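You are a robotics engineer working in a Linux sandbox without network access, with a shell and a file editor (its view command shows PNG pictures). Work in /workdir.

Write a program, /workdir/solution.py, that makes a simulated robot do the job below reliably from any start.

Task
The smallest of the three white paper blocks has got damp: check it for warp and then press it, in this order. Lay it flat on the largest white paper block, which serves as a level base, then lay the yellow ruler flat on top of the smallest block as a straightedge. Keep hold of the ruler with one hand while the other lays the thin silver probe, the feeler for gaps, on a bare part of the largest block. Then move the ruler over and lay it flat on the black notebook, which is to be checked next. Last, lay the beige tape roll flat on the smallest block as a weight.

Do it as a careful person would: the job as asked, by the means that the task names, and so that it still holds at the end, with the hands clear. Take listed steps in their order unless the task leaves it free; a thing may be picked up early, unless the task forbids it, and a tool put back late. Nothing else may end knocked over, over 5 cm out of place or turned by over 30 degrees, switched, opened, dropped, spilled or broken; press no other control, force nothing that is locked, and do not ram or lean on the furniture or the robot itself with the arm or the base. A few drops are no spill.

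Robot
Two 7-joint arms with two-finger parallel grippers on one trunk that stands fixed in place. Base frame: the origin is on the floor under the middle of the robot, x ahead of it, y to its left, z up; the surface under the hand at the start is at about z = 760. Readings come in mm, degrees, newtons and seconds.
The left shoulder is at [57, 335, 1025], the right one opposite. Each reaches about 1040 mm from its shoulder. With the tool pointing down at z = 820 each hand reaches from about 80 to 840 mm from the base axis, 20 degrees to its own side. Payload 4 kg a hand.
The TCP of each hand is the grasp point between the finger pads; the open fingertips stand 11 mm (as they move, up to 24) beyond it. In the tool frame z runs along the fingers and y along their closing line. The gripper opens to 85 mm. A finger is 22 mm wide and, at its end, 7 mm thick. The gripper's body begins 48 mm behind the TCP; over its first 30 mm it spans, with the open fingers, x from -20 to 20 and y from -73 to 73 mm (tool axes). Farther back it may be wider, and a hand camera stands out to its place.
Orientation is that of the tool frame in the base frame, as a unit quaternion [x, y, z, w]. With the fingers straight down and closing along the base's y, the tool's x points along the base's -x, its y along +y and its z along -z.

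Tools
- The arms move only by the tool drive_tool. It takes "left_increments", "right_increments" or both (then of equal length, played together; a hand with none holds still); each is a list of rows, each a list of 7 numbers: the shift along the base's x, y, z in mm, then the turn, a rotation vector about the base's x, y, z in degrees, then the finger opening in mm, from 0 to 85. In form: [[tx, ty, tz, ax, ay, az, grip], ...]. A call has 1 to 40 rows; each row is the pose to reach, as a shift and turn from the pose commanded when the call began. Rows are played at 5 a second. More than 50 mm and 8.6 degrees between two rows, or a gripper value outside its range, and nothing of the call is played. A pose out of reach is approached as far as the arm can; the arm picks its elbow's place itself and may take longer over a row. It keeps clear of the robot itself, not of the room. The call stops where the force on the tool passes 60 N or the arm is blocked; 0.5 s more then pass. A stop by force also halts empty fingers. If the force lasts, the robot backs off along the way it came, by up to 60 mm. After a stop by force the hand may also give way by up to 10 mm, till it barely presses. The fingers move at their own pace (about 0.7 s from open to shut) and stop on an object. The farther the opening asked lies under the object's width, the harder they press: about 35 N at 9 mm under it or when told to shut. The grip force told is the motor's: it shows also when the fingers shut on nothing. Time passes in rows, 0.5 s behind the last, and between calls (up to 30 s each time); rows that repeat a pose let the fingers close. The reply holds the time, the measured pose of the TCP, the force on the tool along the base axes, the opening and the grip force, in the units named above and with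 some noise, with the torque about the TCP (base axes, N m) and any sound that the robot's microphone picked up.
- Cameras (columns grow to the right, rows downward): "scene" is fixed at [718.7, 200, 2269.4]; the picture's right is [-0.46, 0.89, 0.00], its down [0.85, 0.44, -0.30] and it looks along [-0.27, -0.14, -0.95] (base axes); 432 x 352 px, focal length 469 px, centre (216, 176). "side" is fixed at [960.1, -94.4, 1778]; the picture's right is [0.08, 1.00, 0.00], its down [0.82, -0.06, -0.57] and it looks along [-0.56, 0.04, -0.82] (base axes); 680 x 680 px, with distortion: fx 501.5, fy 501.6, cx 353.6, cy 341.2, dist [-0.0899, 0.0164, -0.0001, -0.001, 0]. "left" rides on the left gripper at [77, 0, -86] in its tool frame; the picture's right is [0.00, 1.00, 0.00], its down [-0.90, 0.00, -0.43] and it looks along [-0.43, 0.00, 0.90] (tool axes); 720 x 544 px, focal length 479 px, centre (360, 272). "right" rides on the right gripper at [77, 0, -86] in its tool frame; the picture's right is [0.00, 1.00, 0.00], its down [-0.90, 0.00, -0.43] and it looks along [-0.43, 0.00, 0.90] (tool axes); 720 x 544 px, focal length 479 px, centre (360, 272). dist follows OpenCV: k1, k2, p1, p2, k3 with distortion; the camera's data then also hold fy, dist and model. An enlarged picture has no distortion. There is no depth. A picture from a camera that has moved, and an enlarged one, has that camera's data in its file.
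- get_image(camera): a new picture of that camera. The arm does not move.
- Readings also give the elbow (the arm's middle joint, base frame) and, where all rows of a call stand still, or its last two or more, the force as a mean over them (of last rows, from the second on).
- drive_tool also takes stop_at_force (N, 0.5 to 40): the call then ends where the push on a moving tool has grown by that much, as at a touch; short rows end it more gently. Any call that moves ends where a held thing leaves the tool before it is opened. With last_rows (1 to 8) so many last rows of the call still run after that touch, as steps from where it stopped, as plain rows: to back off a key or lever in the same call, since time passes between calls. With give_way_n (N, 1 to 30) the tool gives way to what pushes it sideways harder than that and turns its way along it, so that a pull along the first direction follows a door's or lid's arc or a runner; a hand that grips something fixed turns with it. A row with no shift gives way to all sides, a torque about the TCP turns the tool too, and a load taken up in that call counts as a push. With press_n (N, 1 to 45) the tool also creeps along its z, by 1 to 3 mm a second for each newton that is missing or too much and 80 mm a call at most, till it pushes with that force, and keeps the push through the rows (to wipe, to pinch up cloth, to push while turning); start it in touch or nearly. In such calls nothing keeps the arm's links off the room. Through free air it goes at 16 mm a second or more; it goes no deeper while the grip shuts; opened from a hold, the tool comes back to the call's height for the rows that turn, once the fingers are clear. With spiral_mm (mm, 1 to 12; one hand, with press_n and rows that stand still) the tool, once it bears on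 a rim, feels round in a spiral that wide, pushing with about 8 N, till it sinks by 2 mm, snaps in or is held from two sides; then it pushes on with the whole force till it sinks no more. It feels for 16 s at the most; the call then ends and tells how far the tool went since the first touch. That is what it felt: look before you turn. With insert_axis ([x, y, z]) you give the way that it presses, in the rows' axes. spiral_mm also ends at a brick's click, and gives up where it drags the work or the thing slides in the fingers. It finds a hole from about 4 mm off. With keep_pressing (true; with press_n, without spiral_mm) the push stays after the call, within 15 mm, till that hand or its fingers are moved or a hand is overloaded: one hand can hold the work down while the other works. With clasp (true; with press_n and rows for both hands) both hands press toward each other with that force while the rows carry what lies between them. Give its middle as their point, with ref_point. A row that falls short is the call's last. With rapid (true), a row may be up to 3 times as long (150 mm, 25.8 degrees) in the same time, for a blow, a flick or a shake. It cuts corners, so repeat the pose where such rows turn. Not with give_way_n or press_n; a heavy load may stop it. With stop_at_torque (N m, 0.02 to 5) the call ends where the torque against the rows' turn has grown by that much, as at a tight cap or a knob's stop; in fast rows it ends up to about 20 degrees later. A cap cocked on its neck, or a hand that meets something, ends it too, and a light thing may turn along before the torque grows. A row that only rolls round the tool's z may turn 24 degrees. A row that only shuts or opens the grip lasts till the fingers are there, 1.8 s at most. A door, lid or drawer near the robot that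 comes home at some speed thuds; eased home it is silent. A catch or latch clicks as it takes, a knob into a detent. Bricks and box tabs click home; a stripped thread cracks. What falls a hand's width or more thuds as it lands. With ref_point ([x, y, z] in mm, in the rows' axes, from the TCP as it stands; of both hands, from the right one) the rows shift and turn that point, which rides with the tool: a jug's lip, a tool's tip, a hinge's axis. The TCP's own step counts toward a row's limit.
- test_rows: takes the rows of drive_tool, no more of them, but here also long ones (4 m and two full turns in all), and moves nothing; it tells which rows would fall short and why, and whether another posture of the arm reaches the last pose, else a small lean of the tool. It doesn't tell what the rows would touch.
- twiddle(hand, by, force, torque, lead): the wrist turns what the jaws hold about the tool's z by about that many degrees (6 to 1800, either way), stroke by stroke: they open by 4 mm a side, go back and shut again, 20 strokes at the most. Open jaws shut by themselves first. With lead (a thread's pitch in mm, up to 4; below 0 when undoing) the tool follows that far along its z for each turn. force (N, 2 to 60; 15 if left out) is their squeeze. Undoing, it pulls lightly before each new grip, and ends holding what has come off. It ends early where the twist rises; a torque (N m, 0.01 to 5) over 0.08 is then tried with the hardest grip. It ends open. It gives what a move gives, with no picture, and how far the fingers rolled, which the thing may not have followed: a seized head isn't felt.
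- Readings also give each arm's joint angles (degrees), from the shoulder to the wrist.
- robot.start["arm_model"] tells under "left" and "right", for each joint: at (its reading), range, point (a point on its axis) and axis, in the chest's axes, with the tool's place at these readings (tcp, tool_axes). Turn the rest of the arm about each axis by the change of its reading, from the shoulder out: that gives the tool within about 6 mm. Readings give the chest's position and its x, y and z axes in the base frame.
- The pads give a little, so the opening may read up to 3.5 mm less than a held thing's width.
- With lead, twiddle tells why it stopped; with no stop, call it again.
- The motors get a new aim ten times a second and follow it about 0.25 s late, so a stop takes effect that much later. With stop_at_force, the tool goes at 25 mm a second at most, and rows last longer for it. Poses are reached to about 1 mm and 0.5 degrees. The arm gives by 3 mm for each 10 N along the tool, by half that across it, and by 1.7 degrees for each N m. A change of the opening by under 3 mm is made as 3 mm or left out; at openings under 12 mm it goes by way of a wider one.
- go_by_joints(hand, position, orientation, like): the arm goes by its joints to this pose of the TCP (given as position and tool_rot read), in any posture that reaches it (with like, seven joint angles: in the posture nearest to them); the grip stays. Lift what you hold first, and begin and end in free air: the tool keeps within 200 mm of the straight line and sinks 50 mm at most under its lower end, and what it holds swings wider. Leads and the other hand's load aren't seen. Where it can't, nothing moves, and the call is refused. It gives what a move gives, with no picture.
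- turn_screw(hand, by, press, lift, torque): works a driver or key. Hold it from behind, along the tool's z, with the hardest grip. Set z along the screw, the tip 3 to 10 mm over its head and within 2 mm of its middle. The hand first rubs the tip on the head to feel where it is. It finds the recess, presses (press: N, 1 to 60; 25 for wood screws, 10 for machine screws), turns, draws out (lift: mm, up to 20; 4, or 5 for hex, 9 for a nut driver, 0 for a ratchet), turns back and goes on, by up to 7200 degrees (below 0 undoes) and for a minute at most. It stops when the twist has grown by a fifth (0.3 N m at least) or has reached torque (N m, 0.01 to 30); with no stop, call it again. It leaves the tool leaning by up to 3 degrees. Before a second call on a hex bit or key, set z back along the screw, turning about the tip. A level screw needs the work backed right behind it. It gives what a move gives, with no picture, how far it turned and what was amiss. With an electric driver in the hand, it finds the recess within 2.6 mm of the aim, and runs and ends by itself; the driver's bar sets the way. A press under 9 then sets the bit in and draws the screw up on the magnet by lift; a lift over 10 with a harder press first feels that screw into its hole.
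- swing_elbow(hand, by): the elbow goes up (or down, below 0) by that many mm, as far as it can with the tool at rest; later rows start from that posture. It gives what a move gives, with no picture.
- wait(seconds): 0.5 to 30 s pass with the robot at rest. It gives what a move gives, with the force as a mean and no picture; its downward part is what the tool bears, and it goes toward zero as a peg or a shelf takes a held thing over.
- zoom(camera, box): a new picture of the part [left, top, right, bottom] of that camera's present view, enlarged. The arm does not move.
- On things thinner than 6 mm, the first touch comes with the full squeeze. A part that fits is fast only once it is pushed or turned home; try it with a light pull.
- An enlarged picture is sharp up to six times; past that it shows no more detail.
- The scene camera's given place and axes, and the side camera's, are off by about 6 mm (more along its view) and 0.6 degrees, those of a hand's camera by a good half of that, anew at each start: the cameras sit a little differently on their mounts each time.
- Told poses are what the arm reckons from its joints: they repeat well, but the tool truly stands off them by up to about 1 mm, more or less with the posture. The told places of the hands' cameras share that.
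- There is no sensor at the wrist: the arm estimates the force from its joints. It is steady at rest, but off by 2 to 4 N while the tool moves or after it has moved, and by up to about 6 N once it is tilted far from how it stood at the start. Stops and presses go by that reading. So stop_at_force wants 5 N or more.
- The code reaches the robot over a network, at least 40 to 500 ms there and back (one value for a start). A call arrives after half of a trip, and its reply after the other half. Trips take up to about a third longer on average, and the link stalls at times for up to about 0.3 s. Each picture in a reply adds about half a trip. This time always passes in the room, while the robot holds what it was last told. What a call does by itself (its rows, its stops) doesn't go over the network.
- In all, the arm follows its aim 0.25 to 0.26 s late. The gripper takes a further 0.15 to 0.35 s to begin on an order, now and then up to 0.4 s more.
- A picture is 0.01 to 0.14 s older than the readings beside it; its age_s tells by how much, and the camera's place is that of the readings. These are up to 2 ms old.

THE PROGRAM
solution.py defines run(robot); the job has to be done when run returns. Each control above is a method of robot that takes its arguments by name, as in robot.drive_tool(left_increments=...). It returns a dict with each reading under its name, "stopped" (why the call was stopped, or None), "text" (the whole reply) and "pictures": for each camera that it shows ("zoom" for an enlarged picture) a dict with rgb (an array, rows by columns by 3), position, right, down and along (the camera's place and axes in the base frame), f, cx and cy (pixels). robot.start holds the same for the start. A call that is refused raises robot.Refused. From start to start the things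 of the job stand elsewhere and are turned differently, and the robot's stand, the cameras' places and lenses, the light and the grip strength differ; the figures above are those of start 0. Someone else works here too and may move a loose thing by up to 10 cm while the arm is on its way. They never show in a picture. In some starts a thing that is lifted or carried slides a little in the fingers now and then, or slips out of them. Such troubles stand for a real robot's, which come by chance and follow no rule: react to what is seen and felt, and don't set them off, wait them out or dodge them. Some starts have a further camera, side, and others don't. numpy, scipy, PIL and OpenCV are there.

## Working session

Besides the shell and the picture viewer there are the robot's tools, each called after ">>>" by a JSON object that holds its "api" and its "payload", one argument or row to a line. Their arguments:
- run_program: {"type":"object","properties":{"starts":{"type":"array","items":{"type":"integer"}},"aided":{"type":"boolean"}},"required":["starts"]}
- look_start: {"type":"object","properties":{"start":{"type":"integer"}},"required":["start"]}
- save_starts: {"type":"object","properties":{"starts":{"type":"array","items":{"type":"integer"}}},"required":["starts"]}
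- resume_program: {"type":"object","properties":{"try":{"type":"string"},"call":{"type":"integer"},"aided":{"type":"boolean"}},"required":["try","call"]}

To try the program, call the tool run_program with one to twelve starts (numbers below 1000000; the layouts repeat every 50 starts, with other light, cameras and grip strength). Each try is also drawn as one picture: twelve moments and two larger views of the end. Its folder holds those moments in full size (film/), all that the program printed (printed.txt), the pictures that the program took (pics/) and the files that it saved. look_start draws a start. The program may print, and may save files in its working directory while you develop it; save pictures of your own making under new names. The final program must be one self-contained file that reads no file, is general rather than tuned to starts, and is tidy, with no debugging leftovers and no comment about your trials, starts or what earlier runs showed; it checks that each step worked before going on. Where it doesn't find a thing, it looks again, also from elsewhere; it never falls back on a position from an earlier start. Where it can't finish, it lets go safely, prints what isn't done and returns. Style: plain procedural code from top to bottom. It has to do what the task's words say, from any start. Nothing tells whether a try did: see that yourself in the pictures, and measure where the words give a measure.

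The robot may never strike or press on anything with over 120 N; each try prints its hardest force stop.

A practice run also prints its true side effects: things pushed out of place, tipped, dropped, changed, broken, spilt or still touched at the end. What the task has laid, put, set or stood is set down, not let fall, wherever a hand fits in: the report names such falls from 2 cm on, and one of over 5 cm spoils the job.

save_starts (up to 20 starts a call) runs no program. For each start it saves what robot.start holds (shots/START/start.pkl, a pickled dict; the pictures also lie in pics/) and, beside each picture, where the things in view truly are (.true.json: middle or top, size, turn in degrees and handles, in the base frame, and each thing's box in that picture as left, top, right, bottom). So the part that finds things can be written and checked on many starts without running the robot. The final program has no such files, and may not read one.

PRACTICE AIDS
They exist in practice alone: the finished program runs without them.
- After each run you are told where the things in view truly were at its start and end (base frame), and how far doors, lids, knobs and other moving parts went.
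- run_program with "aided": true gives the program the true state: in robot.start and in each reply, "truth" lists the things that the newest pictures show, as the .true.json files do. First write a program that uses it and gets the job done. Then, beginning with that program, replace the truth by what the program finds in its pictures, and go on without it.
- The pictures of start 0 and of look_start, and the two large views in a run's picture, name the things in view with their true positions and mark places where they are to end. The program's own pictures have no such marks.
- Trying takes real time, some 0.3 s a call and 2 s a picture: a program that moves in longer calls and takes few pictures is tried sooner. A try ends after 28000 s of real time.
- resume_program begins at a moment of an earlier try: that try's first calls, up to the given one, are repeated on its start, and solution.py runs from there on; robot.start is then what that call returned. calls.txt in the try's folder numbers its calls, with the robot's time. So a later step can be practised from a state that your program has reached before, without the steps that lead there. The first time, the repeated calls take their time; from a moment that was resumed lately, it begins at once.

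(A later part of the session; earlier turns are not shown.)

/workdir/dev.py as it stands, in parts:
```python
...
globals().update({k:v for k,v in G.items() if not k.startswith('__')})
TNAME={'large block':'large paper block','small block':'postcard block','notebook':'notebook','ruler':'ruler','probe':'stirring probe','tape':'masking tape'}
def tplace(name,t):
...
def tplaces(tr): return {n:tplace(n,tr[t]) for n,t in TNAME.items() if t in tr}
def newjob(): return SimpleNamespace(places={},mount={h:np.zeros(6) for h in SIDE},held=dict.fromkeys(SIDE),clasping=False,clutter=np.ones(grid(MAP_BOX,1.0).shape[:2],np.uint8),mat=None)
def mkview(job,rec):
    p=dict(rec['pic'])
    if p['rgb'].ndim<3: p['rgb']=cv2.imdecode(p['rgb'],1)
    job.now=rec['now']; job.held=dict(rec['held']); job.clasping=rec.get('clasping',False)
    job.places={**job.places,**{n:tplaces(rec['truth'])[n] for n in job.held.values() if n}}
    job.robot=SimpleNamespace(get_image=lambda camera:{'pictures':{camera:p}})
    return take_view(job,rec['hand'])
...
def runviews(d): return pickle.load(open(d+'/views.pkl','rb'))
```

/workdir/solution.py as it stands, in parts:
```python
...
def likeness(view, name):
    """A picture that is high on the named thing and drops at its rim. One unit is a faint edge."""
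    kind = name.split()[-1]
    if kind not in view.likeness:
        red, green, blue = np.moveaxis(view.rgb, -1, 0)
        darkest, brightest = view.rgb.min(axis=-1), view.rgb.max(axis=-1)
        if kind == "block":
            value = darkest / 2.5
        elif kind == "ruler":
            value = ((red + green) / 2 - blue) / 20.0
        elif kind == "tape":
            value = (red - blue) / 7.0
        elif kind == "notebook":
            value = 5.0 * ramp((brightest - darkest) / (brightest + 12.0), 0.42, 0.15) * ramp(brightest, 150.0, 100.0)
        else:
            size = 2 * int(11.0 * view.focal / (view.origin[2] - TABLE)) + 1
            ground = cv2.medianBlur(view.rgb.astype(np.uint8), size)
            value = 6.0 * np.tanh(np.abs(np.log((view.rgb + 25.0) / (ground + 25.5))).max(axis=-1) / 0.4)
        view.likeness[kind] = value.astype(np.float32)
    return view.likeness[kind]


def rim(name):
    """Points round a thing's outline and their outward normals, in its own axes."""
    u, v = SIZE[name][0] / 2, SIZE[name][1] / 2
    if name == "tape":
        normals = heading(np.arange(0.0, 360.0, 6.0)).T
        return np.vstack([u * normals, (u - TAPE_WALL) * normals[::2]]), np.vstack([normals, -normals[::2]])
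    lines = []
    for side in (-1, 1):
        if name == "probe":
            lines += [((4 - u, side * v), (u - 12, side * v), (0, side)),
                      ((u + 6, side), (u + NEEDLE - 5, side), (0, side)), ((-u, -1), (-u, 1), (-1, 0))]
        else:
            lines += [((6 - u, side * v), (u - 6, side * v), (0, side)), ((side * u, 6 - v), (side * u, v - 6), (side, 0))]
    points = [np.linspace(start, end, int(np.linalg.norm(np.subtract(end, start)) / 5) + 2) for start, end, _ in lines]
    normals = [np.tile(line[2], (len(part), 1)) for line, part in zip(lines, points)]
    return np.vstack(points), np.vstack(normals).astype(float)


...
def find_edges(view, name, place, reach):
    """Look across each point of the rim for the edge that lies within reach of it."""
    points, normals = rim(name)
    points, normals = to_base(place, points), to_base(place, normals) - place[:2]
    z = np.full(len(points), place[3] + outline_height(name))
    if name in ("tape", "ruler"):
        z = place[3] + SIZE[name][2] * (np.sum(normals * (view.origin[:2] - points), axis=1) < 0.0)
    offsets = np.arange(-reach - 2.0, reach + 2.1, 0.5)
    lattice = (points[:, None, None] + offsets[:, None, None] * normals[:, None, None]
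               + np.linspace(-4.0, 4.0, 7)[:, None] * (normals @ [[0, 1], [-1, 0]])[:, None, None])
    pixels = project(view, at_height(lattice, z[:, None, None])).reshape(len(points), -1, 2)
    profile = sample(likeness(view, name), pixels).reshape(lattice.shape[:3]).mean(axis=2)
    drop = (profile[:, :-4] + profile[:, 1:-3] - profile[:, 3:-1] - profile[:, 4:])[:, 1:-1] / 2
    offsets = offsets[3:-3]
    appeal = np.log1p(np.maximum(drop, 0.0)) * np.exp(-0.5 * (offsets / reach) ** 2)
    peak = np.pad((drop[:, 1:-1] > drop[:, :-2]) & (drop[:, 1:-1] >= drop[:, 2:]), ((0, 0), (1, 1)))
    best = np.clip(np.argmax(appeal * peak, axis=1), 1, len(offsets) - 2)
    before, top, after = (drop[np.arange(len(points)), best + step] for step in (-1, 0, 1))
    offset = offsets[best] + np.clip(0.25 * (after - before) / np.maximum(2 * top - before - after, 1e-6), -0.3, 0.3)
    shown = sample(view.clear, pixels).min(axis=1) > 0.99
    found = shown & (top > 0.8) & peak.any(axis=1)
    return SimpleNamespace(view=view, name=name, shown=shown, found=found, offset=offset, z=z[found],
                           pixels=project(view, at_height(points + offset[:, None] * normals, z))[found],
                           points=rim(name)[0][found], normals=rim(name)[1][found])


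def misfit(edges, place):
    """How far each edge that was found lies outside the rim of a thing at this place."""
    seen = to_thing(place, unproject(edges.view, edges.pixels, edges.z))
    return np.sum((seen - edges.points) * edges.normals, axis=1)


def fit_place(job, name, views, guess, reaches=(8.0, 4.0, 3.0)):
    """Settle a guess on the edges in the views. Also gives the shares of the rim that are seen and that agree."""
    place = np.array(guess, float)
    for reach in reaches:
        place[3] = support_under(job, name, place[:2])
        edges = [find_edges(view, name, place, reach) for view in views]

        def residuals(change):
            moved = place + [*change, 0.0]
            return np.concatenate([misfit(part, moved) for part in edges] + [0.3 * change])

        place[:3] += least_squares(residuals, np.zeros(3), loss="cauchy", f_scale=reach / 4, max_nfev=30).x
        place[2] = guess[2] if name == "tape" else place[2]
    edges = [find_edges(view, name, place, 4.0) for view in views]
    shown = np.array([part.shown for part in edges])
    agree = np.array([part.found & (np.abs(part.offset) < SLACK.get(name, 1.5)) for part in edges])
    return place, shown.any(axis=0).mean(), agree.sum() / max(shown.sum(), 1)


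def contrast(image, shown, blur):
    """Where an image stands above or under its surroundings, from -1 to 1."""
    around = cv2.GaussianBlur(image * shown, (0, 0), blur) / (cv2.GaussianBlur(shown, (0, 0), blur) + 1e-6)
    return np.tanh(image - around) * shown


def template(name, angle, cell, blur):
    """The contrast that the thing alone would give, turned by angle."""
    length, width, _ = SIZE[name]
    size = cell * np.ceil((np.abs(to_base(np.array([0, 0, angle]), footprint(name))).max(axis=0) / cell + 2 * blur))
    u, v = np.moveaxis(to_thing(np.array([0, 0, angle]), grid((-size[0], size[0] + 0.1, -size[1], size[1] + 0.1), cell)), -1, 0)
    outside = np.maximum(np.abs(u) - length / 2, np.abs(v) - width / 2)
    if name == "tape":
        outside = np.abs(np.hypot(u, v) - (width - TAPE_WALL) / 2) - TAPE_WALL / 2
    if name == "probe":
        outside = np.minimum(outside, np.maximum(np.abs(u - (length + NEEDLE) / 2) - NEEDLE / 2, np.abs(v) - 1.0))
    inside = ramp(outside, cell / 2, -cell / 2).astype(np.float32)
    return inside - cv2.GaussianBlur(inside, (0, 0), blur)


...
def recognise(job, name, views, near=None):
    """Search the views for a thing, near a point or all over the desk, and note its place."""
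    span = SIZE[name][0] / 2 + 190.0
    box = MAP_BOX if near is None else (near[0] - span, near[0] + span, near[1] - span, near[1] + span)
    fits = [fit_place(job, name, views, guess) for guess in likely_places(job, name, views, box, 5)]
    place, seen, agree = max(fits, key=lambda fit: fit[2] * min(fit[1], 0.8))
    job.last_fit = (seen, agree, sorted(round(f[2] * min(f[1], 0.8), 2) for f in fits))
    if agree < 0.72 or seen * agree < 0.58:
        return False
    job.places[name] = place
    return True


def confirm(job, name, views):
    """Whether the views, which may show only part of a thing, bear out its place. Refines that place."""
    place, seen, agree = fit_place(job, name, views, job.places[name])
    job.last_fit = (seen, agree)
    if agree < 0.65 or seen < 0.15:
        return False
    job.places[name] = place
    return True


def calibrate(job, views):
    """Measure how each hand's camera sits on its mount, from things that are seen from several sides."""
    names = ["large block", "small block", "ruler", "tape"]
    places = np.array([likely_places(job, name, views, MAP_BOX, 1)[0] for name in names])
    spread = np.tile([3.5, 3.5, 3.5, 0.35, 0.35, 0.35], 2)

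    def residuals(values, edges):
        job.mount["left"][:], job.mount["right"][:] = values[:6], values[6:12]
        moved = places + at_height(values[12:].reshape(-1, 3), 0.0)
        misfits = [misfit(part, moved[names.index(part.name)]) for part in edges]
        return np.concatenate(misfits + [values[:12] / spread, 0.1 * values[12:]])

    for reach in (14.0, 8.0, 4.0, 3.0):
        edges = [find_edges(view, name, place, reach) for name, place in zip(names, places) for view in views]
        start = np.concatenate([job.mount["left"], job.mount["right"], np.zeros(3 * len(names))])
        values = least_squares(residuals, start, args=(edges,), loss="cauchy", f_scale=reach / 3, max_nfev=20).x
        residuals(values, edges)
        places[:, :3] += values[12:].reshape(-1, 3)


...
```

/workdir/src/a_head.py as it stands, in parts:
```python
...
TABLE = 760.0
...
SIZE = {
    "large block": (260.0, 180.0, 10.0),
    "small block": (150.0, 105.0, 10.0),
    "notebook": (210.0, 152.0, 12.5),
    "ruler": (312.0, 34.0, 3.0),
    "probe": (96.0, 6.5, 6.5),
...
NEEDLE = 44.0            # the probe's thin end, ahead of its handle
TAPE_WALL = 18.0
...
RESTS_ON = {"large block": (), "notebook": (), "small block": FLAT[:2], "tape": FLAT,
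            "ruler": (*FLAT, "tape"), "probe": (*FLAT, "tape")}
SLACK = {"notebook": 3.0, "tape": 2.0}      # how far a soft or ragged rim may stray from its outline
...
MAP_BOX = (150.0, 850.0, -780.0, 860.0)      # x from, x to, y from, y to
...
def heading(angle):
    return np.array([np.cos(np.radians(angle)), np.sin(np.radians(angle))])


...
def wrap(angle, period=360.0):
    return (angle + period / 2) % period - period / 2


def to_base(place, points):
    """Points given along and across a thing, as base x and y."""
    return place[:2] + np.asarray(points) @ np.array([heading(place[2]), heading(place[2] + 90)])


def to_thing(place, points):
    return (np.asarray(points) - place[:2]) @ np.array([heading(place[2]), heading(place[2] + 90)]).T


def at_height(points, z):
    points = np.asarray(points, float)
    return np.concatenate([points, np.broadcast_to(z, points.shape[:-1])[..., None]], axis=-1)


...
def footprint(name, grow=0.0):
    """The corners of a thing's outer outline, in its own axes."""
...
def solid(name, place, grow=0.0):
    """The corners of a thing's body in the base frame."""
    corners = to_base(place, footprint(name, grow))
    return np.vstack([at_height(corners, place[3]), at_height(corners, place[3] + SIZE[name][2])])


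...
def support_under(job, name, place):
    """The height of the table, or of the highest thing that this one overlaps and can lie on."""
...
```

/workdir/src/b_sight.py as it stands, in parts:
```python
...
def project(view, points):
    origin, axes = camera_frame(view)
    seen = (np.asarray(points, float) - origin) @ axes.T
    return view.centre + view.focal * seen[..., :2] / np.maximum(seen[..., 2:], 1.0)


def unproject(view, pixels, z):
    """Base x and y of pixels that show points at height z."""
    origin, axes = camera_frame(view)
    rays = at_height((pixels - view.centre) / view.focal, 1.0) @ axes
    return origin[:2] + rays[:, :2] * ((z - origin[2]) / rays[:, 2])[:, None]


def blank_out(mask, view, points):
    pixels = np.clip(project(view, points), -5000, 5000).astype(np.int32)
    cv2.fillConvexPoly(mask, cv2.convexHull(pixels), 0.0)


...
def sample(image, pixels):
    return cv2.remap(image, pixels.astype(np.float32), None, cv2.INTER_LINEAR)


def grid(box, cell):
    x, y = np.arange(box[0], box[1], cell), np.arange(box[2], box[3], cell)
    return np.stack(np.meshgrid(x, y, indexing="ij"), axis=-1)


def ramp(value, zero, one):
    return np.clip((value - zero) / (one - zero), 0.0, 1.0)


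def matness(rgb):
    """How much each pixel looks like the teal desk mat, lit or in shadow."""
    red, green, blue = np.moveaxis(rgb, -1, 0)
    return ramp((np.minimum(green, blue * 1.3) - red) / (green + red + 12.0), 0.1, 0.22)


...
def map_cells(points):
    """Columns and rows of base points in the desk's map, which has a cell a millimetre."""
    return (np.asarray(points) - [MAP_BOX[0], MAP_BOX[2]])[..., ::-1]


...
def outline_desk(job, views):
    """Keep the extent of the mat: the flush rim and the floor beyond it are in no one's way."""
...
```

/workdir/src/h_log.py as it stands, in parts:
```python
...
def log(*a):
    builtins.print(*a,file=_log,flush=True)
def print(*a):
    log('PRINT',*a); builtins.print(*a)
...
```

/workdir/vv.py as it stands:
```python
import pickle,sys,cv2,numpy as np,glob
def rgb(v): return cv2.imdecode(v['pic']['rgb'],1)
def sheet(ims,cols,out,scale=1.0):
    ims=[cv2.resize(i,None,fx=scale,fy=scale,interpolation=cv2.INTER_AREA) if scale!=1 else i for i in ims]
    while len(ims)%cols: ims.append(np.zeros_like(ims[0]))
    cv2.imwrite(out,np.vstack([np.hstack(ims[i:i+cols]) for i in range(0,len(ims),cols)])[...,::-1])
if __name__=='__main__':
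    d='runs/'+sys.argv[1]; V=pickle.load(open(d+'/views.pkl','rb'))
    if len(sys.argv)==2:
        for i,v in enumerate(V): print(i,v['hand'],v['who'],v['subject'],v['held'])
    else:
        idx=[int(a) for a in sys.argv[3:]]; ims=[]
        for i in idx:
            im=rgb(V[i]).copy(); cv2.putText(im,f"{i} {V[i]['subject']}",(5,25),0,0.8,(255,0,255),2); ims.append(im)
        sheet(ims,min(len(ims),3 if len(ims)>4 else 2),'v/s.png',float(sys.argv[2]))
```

View /workdir/v/s.png

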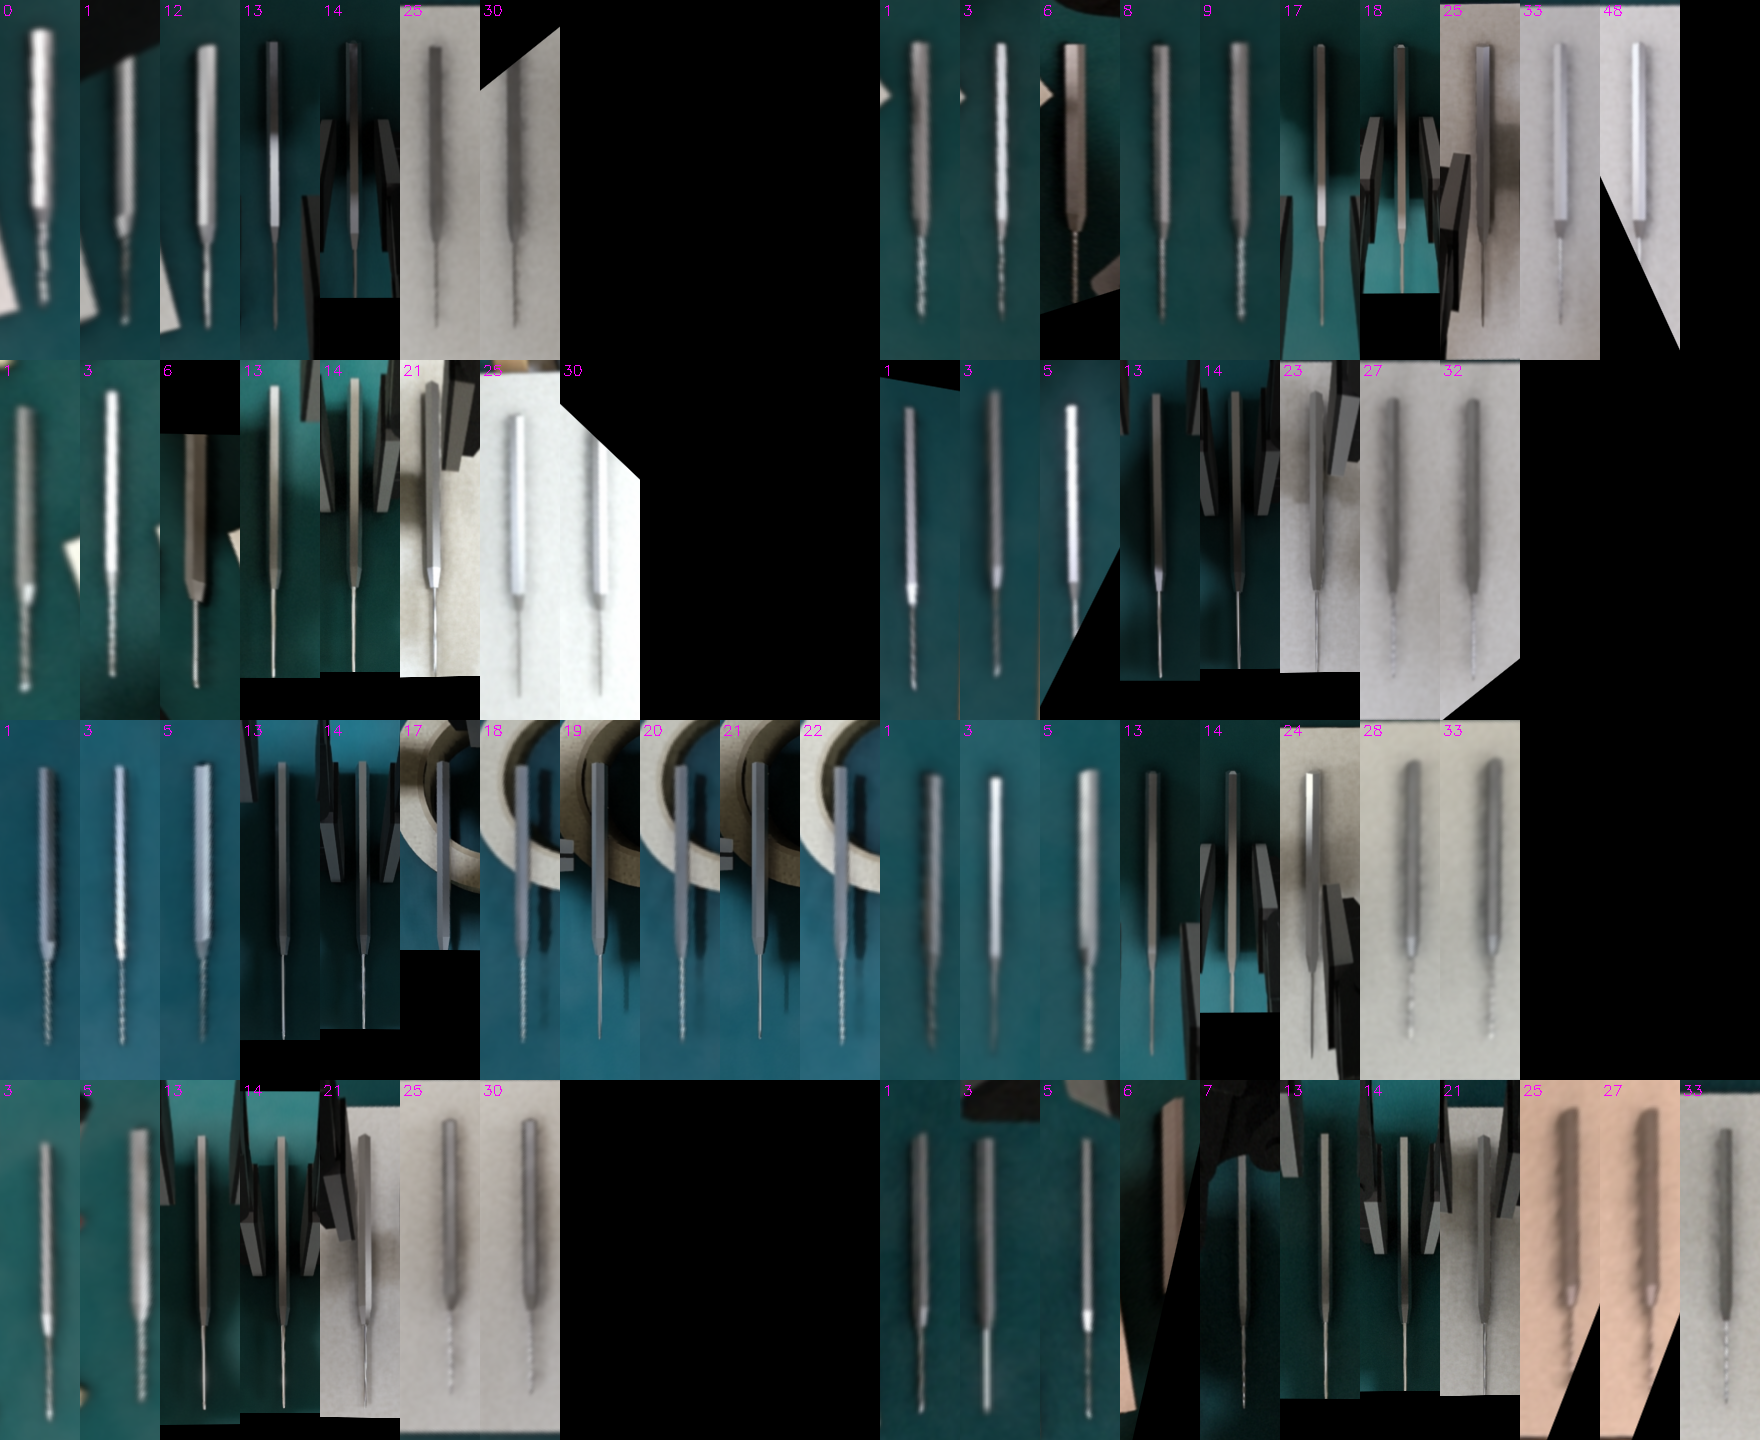

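```bash
cd /workdir && cat > src/c_find.py <<'E'


# ------------------------------------------------------- recognising things

def likeness(view, name):
    """A picture that is high on the named thing and drops at its rim. One unit is a faint edge."""
    kind = name.split()[-1]
    if kind not in view.likeness:
        red, green, blue = np.moveaxis(view.rgb, -1, 0)
        darkest, brightest = view.rgb.min(axis=-1), view.rgb.max(axis=-1)
        if kind == "block":
            value = darkest / 2.5
        elif kind == "ruler":
            value = ((red + green) / 2 - blue) / 20.0
        elif kind == "tape":
            value = (red - blue) / 7.0
        elif kind == "notebook":
            value = 5.0 * ramp((brightest - darkest) / (brightest + 12.0), 0.42, 0.15) * ramp(brightest, 150.0, 100.0)
        else:
            size = 2 * int(11.0 * view.focal / (view.origin[2] - TABLE)) + 1
            ground = cv2.medianBlur(view.rgb.astype(np.uint8), size).astype(np.float32)
            lighter = np.log((darkest + 8.0) / (ground.min(axis=-1) + 8.5))
            value = 6.0 * np.tanh(np.maximum(lighter / 1.5, -lighter * ramp(matness(ground), 0.5, 0.0) / 0.3))
        view.likeness[kind] = value.astype(np.float32)
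    return view.likeness[kind]


def rim(name):
    """Points round a thing's outline and their outward normals, in its own axes."""
    u, v = SIZE[name][0] / 2, SIZE[name][1] / 2
    if name == "tape":
        normals = heading(np.arange(0.0, 360.0, 6.0)).T
        return np.vstack([u * normals, (u - TAPE_WALL) * normals[::2]]), np.vstack([normals, -normals[::2]])
    lines = []
    for side in (-1, 1):
        if name == "probe":
            lines += [((4 - u, side * v), (u - 12, side * v), (0, side)),
                      ((u + 6, side), (u + NEEDLE - 5, side), (0, side)), ((-u, -1), (-u, 1), (-1, 0))]
        else:
            lines += [((6 - u, side * v), (u - 6, side * v), (0, side)), ((side * u, 6 - v), (side * u, v - 6), (side, 0))]
    points = [np.linspace(start, end, int(np.linalg.norm(np.subtract(end, start)) / 5) + 2) for start, end, _ in lines]
    normals = [np.tile(line[2], (len(part), 1)) for line, part in zip(lines, points)]
    return np.vstack(points), np.vstack(normals).astype(float)


def outline_height(name):
    return SIZE[name][2] / (2 if name in ("probe", "tape", "ruler") else 1)


def uncovered(job, view, name, z):
    """The parts of a picture in which nothing that is known hides a thing lying at height z."""
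    clear = view.clear.copy()
    for other, place in job.places.items():
        if other != name and place[3] > z + 2.0 and name in RESTS_ON[other] and other not in job.held.values():
            blank_out(clear, view, solid(other, place, grow=1.0))
    return clear


def find_edges(job, view, name, place, reach):
    """Look across each point of the rim for the edge that lies within reach of it."""
    own_points, own_normals = rim(name)
    points, normals = to_base(place, own_points), to_base(place, own_normals) - place[:2]
    z = np.full(len(points), place[3] + outline_height(name))
    if name in ("tape", "ruler"):
        z = place[3] + SIZE[name][2] * (np.sum(normals * (view.origin[:2] - points), axis=1) < 0.0)
    offsets = np.arange(-reach - 2.0, reach + 2.1, 0.5)
    along = np.linspace(-4.0, 4.0, 7)
    lattice = (points[:, None, None] + offsets[:, None, None] * normals[:, None, None]
               + along[:, None] * (normals @ [[0, 1], [-1, 0]])[:, None, None])
    pixels = project(view, at_height(lattice, z[:, None, None])).reshape(len(points), -1, 2)
    profile = sample(likeness(view, name), pixels).reshape(lattice.shape[:3]).mean(axis=2)
    drop = (profile[:, :-4] + profile[:, 1:-3] - profile[:, 3:-1] - profile[:, 4:])[:, 1:-1] / 2
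    offsets = offsets[3:-3]
    appeal = np.log1p(np.maximum(drop, 0.0)) * np.exp(-0.5 * (offsets / reach) ** 2)
    peak = np.pad((drop[:, 1:-1] > drop[:, :-2]) & (drop[:, 1:-1] >= drop[:, 2:]), ((0, 0), (1, 1)))
    best = np.clip(np.argmax(appeal * peak, axis=1), 1, len(offsets) - 2)
    before, top, after = (drop[np.arange(len(points)), best + step] for step in (-1, 0, 1))
    offset = offsets[best] + np.clip(0.25 * (after - before) / np.maximum(2 * top - before - after, 1e-6), -0.3, 0.3)
    shown = sample(uncovered(job, view, name, place[3]), pixels).min(axis=1) > 0.99
    found = shown & (top > 0.8) & peak.any(axis=1)
    return SimpleNamespace(view=view, name=name, shown=shown, found=found, offset=offset, z=z[found], top=top,
                           pixels=project(view, at_height(points + offset[:, None] * normals, z))[found],
                           points=own_points[found], normals=own_normals[found])


def misfit(edges, place):
    """How far each edge that was found lies outside the rim of a thing at this place."""
    seen = to_thing(place, unproject(edges.view, edges.pixels, edges.z))
    return np.sum((seen - edges.points) * edges.normals, axis=1)


def fit_place(job, name, views, guess, reaches=(8.0, 4.0, 3.0)):
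    """Settle a guess on the edges in the views. Also gives the shares of the rim that are seen and that agree."""
    place = np.array(guess, float)
    for reach in reaches:
        place[3] = support_under(job, name, place)
        edges = [find_edges(job, view, name, place, reach) for view in views]

        def residuals(change):
            moved = place + [*change, 0.0]
            return np.concatenate([misfit(part, moved) for part in edges] + [0.3 * change])

        place[:3] += least_squares(residuals, np.zeros(3), loss="cauchy", f_scale=reach / 4, max_nfev=30).x
        place[2] = guess[2] if name == "tape" else place[2]
    edges = [find_edges(job, view, name, place, 4.0) for view in views]
    shown = np.array([part.shown for part in edges])
    agree = np.array([part.found & (np.abs(part.offset) < SLACK.get(name, 1.5)) for part in edges])
    return SimpleNamespace(place=place, seen=shown.any(axis=0).mean(), agree=agree.sum() / max(shown.sum(), 1), S=shown, A=agree, edges=edges)


def contrast(image, shown, blur):
    """Where an image stands above or under its surroundings, from -1 to 1."""
    around = cv2.GaussianBlur(image * shown, (0, 0), blur) / (cv2.GaussianBlur(shown, (0, 0), blur) + 1e-6)
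    return np.tanh(image - around) * shown


def template(name, angle, cell, blur):
    """The contrast that the thing alone would give, turned by angle."""
    length, width, _ = SIZE[name]
    turned = np.array([0.0, 0.0, angle])
    size = cell * np.ceil(np.abs(to_base(turned, footprint(name))).max(axis=0) / cell + 2 * blur)
    u, v = np.moveaxis(to_thing(turned, grid((-size[0], size[0] + 0.1, -size[1], size[1] + 0.1), cell)), -1, 0)
    outside = np.maximum(np.abs(u) - length / 2, np.abs(v) - width / 2)
    if name == "tape":
        outside = np.abs(np.hypot(u, v) - (width - TAPE_WALL) / 2) - TAPE_WALL / 2
    if name == "probe":
        outside = np.minimum(outside, np.maximum(np.abs(u - (length + NEEDLE) / 2) - NEEDLE / 2, np.abs(v) - 1.0))
    inside = ramp(outside, cell / 2, -cell / 2).astype(np.float32)
    return inside - cv2.GaussianBlur(inside, (0, 0), blur)


def likely_places(job, name, views, box, count, cell):
    """The places in a box where the views, laid flat on the desk, look most like the thing, with their scores."""
    cells, blur = grid(box, cell), 2.5
    z = job.places[name][3] if name in job.places else TABLE
    pixels = [project(view, at_height(cells, z + outline_height(name))) for view in views]
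    shown = [(sample(view.clear, part) > 0.99).astype(np.float32) for view, part in zip(views, pixels)]
    picture = sum(contrast(sample(likeness(view, name), part), mask, blur) for view, part, mask in zip(views, pixels, shown))
    picture, seen = picture / np.maximum(sum(shown), 1.0), np.minimum(sum(shown), 1.0)
    angles = np.arange(0.0, {"tape": 1.0, "probe": 360.0}.get(name, 180.0), 250.0 * cell / max(SIZE[name][0], 140.0))
    best, best_angle = np.full((2, *cells.shape[:2]), -1.0)
    for angle in angles:
        kernel = template(name, angle, cell, blur)
        weight = cv2.filter2D(seen, -1, np.abs(kernel), borderType=cv2.BORDER_CONSTANT) + 0.4 * np.abs(kernel).sum()
        score = cv2.filter2D(picture, -1, kernel, borderType=cv2.BORDER_CONSTANT) / weight
        best_angle[score > best] = angle
        best = np.maximum(best, score)
    best[sample(job.mat, map_cells(cells)) == 0] = -1.0
    places = []
    for _ in range(count):
        top = np.unravel_index(np.argmax(best), best.shape)
        places.append((np.array([*cells[top], best_angle[top], z]), best[top]))
        best[np.linalg.norm(cells - cells[top], axis=-1) < 20.0] = -1.0
    return places


def recognise(job, name, views, near=None):
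    """Search the views for a thing, near a point or all over the desk, and note its place."""
    span = SIZE[name][0] / 2 + 190.0
    box = MAP_BOX if near is None else (near[0] - span, near[0] + span, near[1] - span, near[1] + span)
    fits = []
    for guess, score in likely_places(job, name, views, box, 5, 1.5 if name == "probe" else 2.5):
        fits.append(fit_place(job, name, views, guess)); fits[-1].score = score
    fit = max(fits, key=lambda fit: fit.agree * min(fit.seen, 0.8))
    job.fits = fits
    if fit.agree < 0.72 or fit.seen * fit.agree < 0.58:
        return False
    job.places[name] = fit.place
    return True


def confirm(job, name, views, least_seen=0.0):
    """Whether the views, which may show only part of a thing, bear out its place. Refines that place."""
    fit = fit_place(job, name, views, job.places[name])
    job.fits = [fit]
    if fit.agree < 0.65 or fit.seen < least_seen:
        return False
    job.places[name] = fit.place
    return True


def sightings(job, name, views):
    """A thing's place and its edges, fitted to each view alone, in all views that show it well."""
    options = []
    for guess, _ in likely_places(job, name, views, MAP_BOX, 3, 4.0):
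        fits = [fit_place(job, name, [view], guess, (14.0, 8.0, 4.0, 3.0)) for view in views]
        options.append([(view, fit) for view, fit in zip(views, fits) if fit.seen > 0.35 and fit.agree > 0.75])
    merits = [max([0.0] + [fit.seen * fit.agree for _, fit in option]) for option in options]
    if max(merits) < 0.7:
        return None, []
    option = options[int(np.argmax(merits))]
    return option[0][1].place, [find_edges(job, view, name, fit.place, 3.0) for view, fit in option]


def calibrate(job, views):
    """Measure how each hand's camera sits on its mount, from things that are seen from several sides."""
    seen = [sightings(job, name, views) for name in ("large block", "small block", "ruler", "tape")]
    seen = [(place, parts) for place, parts in seen if parts]
    spread = np.tile([3.0, 3.0, 3.0, 0.3, 0.3, 0.3], 2)

    def residuals(values):
        job.mount["left"][:], job.mount["right"][:] = values[:6], values[6:12]
        changes = values[12:].reshape(-1, 4)
        misfits = [misfit(edges, place + [*change[:3], 0.0]) - change[3]
                   for (place, parts), change in zip(seen, changes) for edges in parts]
        return np.concatenate([np.tanh(part) for part in misfits] * ROBUST + misfits * (1 - ROBUST) + [PRIOR * values[:12] / spread, 0.01 * values[12:]])

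    values = np.zeros(12 + 4 * len(seen))
    for ROBUST in (0, 1):
        values = least_squares(residuals, values, max_nfev=20).x
    residuals(values)
    job.cal = (values, seen, residuals(values))
PRIOR = 2.0
E
cat > t_cal.py <<'E'
import sys
from dev import *
from multiprocessing import Pool
cv2.setNumThreads(1)
def err(n,p,t):
    e=p-t; e[2]=0 if n=='tape' else wrap(e[2],360 if n=='probe' else 180); return np.round(e[:3],1).tolist()
def one(d):
    R=runviews(d); job=newjob(); ns=sum(1 for r in R[:8] if r['who'][-1]=='survey'); V=[mkview(job,r) for r in R[:ns]]
    t0=time.process_time(); outline_desk(job,V); calibrate(job,V); t1=time.process_time()
    T=tplaces(R[ns-1]['truth']); vals,seen,res=job.cal
    out=f"{d[5:]} L{np.round(job.mount['left'],1)} R{np.round(job.mount['right'],1)} {t1-t0:.1f}s rms {res.std():.2f}"
    for (p,parts),c in zip(seen,vals[12:].reshape(-1,4)):
        n=parts[0].name; out+=f"\n     {n} {''.join(e.view.hand[0] for e in parts)} {err(n,p+[*c[:3],0],T[n])} grow {c[3]:.2f}" if len(sys.argv)>2 else f" |{len(parts)} {np.abs(err(n,p+[*c[:3],0],T[n])[:2]).max():.1f}"
    pickle.dump((job.mount,job.mat),open(d+'/cal.pkl','wb'))
    return out
if __name__=='__main__':
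    with Pool(2) as p:
        for o in p.map(one,sorted(glob.glob('runs/'+sys.argv[1]))): print(o)
E
time python3 t_cal.py '010*' v
```

```text
010_start10 L[-3.5 -1.5  0.7  0.  -0.3 -0. ] R[ 0.7  0.8  3.4 -0.1  0.1  0.1] 3.1s rms 0.31
     ruler lll [0.3, 0.5, -0.0] grow -0.10
     tape rr [2.2, -1.7, 0.0] grow 0.42
010_start12 L[ 0.1 -1.3 -3.8 -0.1 -0.   0.3] R[-0.2 -0.1  1.7 -0.  -0.1  0.3] 3.6s rms 0.28
     small block lrr [0.0, 0.1, 0.1] grow 0.35
     ruler lll [0.3, -0.7, -0.1] grow -0.34
     tape rr [-0.7, 0.1, 0.0] grow 0.44
010_start2 L[-0.6 -0.9  0.1  0.2 -0.2  0.1] R[-3.1 -4.2  3.3  0.2  0.2  0.1] 3.5s rms 0.32
     large block lrl [-0.7, -0.0, 0.3] grow 0.61
     small block l [-0.7, -0.1, -0.1] grow 0.56
     ruler lll [-0.8, 0.6, 0.1] grow -0.11
     tape rrr [0.9, 0.1, 0.0] grow 0.59
010_start20 L[ 0.2 -2.9  2.   0.2 -0.1 -0.3] R[-1.4 -2.5 -1.1  0.2 -0.2  0.2] 3.1s rms 0.36
     small block lrr [-0.3, 0.1, 0.1] grow 0.42
     ruler lll [-0.2, 0.5, 0.3] grow -0.23
     tape rrr [-0.1, -0.1, 0.0] grow 0.59
010_start25 L[ 2.6  1.6  4.1 -0.2  0.1  0.1] R[ 0.5  0.1 -3.6 -0.2 -0.1 -0.1] 4.3s rms 0.28
     large block rl [-0.5, 0.3, 0.2] grow 0.67
     small block lrrr [-0.1, -0.4, -0.1] grow 0.21
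     ruler lll [0.6, 1.2, -0.4] grow -0.28
     tape rrr [-0.2, -0.4, 0.0] grow 0.30
010_start27 L[ 2.4  3.5  4.5 -0.   0.1  0.4] R[ 3.  -1.6  2.2  0.4  0.  -0.1] 4.0s rms 0.34
     large block l [0.5, 0.1, 0.0] grow 0.18
     small block lrr [0.1, -0.4, -0.2] grow 0.41
     ruler lrl [1.7, -0.6, 0.4] grow -0.25
     tape rrr [-0.2, 0.2, 0.0] grow 0.57
010_start3 L[ 0.5  2.  -0.4  0.2  0.5 -0.2] R[ 0.1  3.3 -2.8 -0.3  0.1  0.1] 8.4s rms 0.27
     large block ll [1.6, 0.5, 0.1] grow 0.44
     small block rr [-1.6, 1.3, 0.5] grow 0.40
     ruler lll [1.5, 0.6, 0.1] grow -0.14
     tape rrr [-1.0, 1.2, 0.0] grow 0.46
010_start8 L[-0.2 -2.5  1.5  0.1 -0.   0.4] R[ 1.8  2.8 -6.2 -0.2  0.3 -0. ] 8.1s rms 0.32
     small block rrr [-0.5, 0.5, -0.2] grow 0.56
     ruler lll [2.4, 0.1, -0.1] grow -0.19
     tape rr [0.3, 0.1, 0.0] grow 0.47
real	0m20.067s
user	0m38.918s
sys	0m0.706s
```

```bash
cd /workdir && cat > t_dbg.py <<'E'
import sys
from dev import *
d='runs/'+sys.argv[1]; R=runviews(d); job=newjob(); V=[mkview(job,r) for r in R[:6]]; outline_desk(job,V); T=tplaces(R[5]['truth'])
for n in sys.argv[2:]:
    print(n,np.round(T[n]))
    for g,s in likely_places(job,n,V,MAP_BOX,3,4.0):
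        fits=[fit_place(job,n,[v],g,(14,8,4,3)) for v in V]
        print('  ',np.round(g),round(s,2),[(round(f.seen,2),round(f.agree,2)) for f in fits])
    fits=[fit_place(job,n,[v],T[n],(14,8,4,3)) for v in V]
    print('   truth',[(float(round(f.seen,2)),float(round(f.agree,2))) for f in fits])
E
python3 t_dbg.py 010_start10 'large block' 'small block' | sed 's/np.float64//g'; python3 t_dbg.py 010_start12 'large block' | sed 's/np.float64//g';  python3 t_dbg.py 010_start8 'large block' | sed 's/np.float64//g'; python3 vv.py 010_start10 0.7 0 1 2 3 4 5
```

```text
large block [480. 100. -90. 760.]
   [478. 104.  92. 760.] 0.53 [((1.0), (0.57)), ((0.68), (0.69)), ((0.54), (1.0)), ((0.0), (0.0)), ((0.2), (1.0)), ((0.0), (0.0))]
   [438. 104.  88. 760.] 0.34 [((1.0), (0.56)), ((0.68), (0.59)), ((0.54), (0.67)), ((0.0), (0.0)), ((0.15), (0.96)), ((0.0), (0.0))]
   [754. 512.   4. 760.] 0.33 [((0.09), (1.0)), ((0.0), (0.0)), ((0.37), (0.71)), ((0.0), (0.0)), ((0.55), (0.6)), ((0.0), (0.0))]
   truth [(1.0, 0.57), (0.68, 0.69), (0.54, 1.0), (0.0, 0.0), (0.2, 1.0), (0.0, 0.0)]
small block [ 425. -283.   64.  760.]
   [ 422. -284.   67.  760.] 0.5 [((0.3), (1.0)), ((1.0), (0.5)), ((0.0), (0.0)), ((1.0), (0.5)), ((0.0), (0.0)), ((0.55), (0.89))]
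   [710. 804.   0. 760.] 0.33 [((0.0), (0.0)), ((0.0), (0.0)), ((0.0), (0.0)), ((0.0), (0.0)), ((0.87), (0.54)), ((0.0), (0.0))]
   [726. -56.   0. 760.] 0.33 [((0.72), (0.61)), ((1.0), (0.59)), ((0.0), (0.0)), ((0.3), (0.41)), ((0.0), (0.0)), ((0.0), (0.0))]
   truth [(0.3, 1.0), (1.0, 0.5), (0.0, 0.0), (1.0, 0.5), (0.0, 0.0), (0.55, 0.89)]
large block [509.  68.   5. 760.]
   [510.  68.   4. 760.] 0.56 [((1.0), (0.51)), ((0.73), (0.68)), ((0.48), (0.84)), ((0.0), (0.0)), ((0.0), (0.0)), ((0.0), (0.0))]
   [758. 456.   4. 760.] 0.39 [((0.08), (1.0)), ((0.0), (0.0)), ((0.5), (0.77)), ((0.0), (0.0)), ((0.51), (0.72)), ((0.0), (0.0))]
   [474.  64.   4. 760.] 0.34 [((1.0), (0.37)), ((0.77), (0.63)), ((0.47), (0.64)), ((0.0), (0.0)), ((0.0), (0.0)), ((0.0), (0.0))]
   truth [(1.0, 0.51), (0.73, 0.68), (0.48, 0.84), (0.0, 0.0), (0.0, 0.0), (0.0, 0.0)]
large block [500. -77.  80. 760.]
   [498. -80.  77. 760.] 0.44 [((0.77), (0.65)), ((0.98), (0.51)), ((0.0), (0.0)), ((0.47), (0.75)), ((0.0), (0.0)), ((0.0), (0.0))]
   [810. 408.   4. 760.] 0.38 [((0.09), (1.0)), ((0.0), (0.0)), ((0.24), (0.9)), ((0.0), (0.0)), ((0.07), (0.83)), ((0.0), (0.0))]
   [766. 668. 100. 760.] 0.29 [((0.0), (0.0)), ((0.0), (0.0)), ((0.13), (0.77)), ((0.0), (0.0)), ((1.0), (0.41)), ((0.0), (0.0))]
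   truth [(0.77, 0.65), (0.98, 0.51), (0.0, 0.0), (0.47, 0.75), (0.0, 0.0), (0.0, 0.0)]
```

View /workdir/v/s.png

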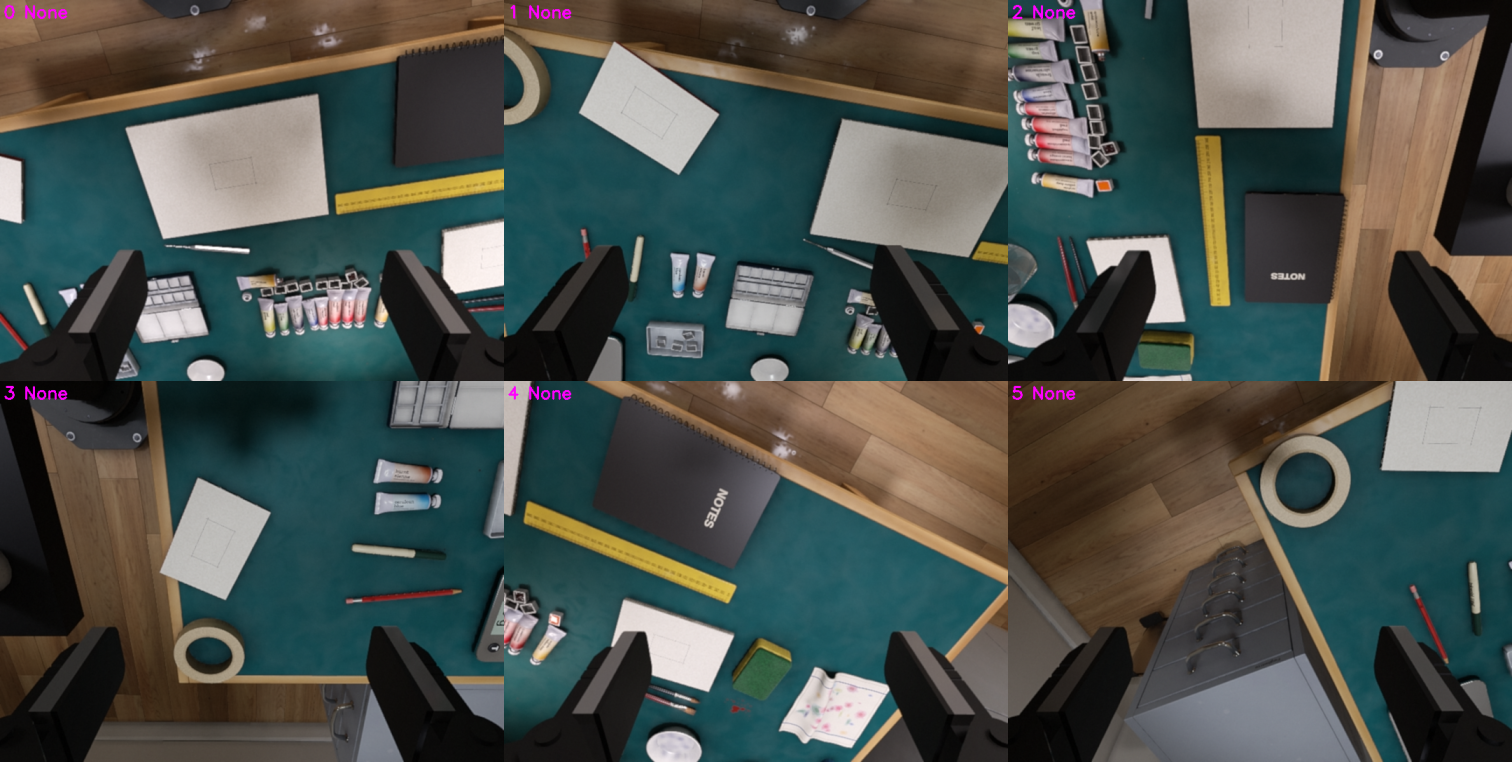

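```bash
cd /workdir && python3 - <<'E'
p='src/c_find.py'; s=open(p).read()
old=s[s.index('def fit_place'):s.index('def contrast')]
new='''def fit_place(job, name, views, guess, reaches=(8.0, 4.0, 3.0)):
    """Settle a guess on the edges in the views. Also gives the shares of the rim that are seen and that agree."""
    place = np.array(guess, float)
    for reach in reaches:
        place[3] = support_under(job, name, place)
        edges = [find_edges(job, view, name, place, reach) for view in views]

        def residuals(change):
            moved, swell = place + [*change[:3], 0.0], change[3]
            return np.concatenate([misfit(part, moved) - swell for part in edges] + [0.3 * change[:3], [swell] * 3])

        change = least_squares(residuals, np.zeros(4), bounds=(-LEEWAY, LEEWAY), loss="cauchy", f_scale=reach / 4, max_nfev=30).x
        place[:3] += change[:3] * [1.0, 1.0, name != "tape"]
    edges = [find_edges(job, view, name, place, 4.0) for view in views]
    shown = np.array([part.shown for part in edges])
    agree = np.array([part.found & (np.abs(part.offset - change[3]) < SLACK.get(name, 1.5)) for part in edges])
    return SimpleNamespace(place=place, seen=shown.any(axis=0).mean(), agree=agree.sum() / max(shown.sum(), 1), S=shown, A=agree, edges=edges, swell=change[3])


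'''
s=s.replace(old,new)+"LEEWAY = np.array([30.0, 30.0, 20.0, 1.8])\n"
open(p,'w').write(s)
E
time python3 t_cal.py '0[01][07]*'
```

```text
007_start1 L[ 2.4 -0.3 -1.1 -0.1  0.2 -0.1] R[2.3 2.8 2.4 0.3 0.3 0.2] 8.1s rms 0.33 |3 0.7 |3 0.1 |3 1.2 |3 0.6
007_start10 L[-2.8  0.3  0.2  0.2 -0.4 -0. ] R[1.6 0.9 4.9 0.2 0.1 0.1] 5.1s rms 0.32 |3 0.6 |3 0.1 |3 0.7 |2 0.5
007_start11 L[-0.9  0.6  0.9  0.2 -0.2  0.1] R[-3.2 -0.6  7.6 -0.1 -0.4  0.4] 7.4s rms 0.36 |3 1.0 |4 0.3 |3 2.3 |3 0.3
007_start15 L[ 2.4 -1.4 -0.7 -0.   0.1 -0.2] R[-0.1  1.1  4.9 -0.  -0.2 -0.1] 7.9s rms 0.26 |3 0.7 |3 0.7 |3 0.8 |3 0.4
007_start2 L[-1.1 -0.8 -0.3  0.2 -0.1  0.1] R[-3.9 -4.5  3.   0.2  0.2  0.1] 5.2s rms 0.33 |3 0.6 |3 0.4 |3 0.7 |3 0.8
007_start20 L[-1.2 -1.3 -1.4  0.3  0.3 -0. ] R[-1.3 -2.6 -1.7  0.1 -0.1  0.1] 7.0s rms 0.31 |4 1.2 |3 0.6 |3 2.1 |3 0.8
007_start23 L[ 0.5  0.6 -3.9  0.2 -0.  -0.1] R[-1.5  1.6 -2.   0.2  0.3 -0.1] 4.1s rms 0.38 |3 1.4 |4 1.1 |3 1.7 |3 1.4
007_start3 L[ 0.5  1.6 -1.8  0.1  0.4 -0.1] R[-0.6  3.2 -3.1 -0.3  0.1  0.2] 3.8s rms 0.33 |3 1.6 |3 1.5 |3 1.7 |3 1.2
007_start6 L[ 0.5 -1.4 -2.7  0.   0.  -0.1] R[ 2.2 -2.2  1.6  0.3  0.   0.3] 3.9s rms 0.33 |2 0.6 |4 1.4 |3 0.1 |3 1.7
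007_start8 L[ 1.1 -3.3  1.6  0.1  0.   0.3] R[ 2.6  2.5 -6.5 -0.3  0.3  0.1] 3.6s rms 0.29 |4 0.6 |3 0.4 |3 1.2 |1 0.6
010_start10 L[-2.8  0.3 -0.1  0.2 -0.4 -0. ] R[1.9 0.9 4.7 0.2 0.  0.2] 3.3s rms 0.31 |3 0.5 |3 0.1 |3 0.7 |2 0.6
010_start12 L[ 0.6 -1.5 -8.2  0.1  0.1  0.1] R[ 0.9 -0.1  1.8  0.  -0.2  0.2] 3.5s rms 0.28 |3 1.0 |3 0.1 |3 0.9 |2 0.8
010_start2 L[-0.8 -1.  -0.2  0.2 -0.1  0.1] R[-3.7 -4.3  3.2  0.2  0.2  0.1] 3.7s rms 0.34 |3 0.6 |3 0.5 |3 0.7 |3 0.8
010_start20 L[ 1.5 -2.1  2.6  0.3 -0.3 -0.3] R[-0.7 -2.6 -0.8  0.1 -0.3  0.2] 3.8s rms 0.34 |3 0.2 |3 0.2 |3 0.4 |3 0.2
010_start25 L[ 2.4  2.2  4.9 -0.2  0.1  0.1] R[ 0.   0.3 -3.8 -0.2 -0.  -0.1] 3.8s rms 0.28 |3 0.6 |4 0.3 |3 1.1 |3 0.4
010_start27 L[1.5 4.3 4.1 0.1 0.1 0.4] R[ 2.9 -1.2  2.1  0.5  0.  -0.1] 3.6s rms 0.33 |2 0.6 |4 0.5 |3 1.8 |3 0.1
010_start3 L[ 0.5  1.7 -1.6  0.2  0.4 -0. ] R[-0.6  3.1 -3.1 -0.3  0.1  0.2] 3.8s rms 0.33 |3 1.6 |2 1.4 |3 1.3 |3 1.2
010_start8 L[ 0.8 -3.7  2.5  0.1  0.   0.3] R[ 2.5  3.  -6.3 -0.2  0.2 -0. ] 3.4s rms 0.32 |3 0.5 |3 0.4 |3 0.7 |2 0.4
real	0m44.184s
user	1m26.300s
sys	0m1.214s
```

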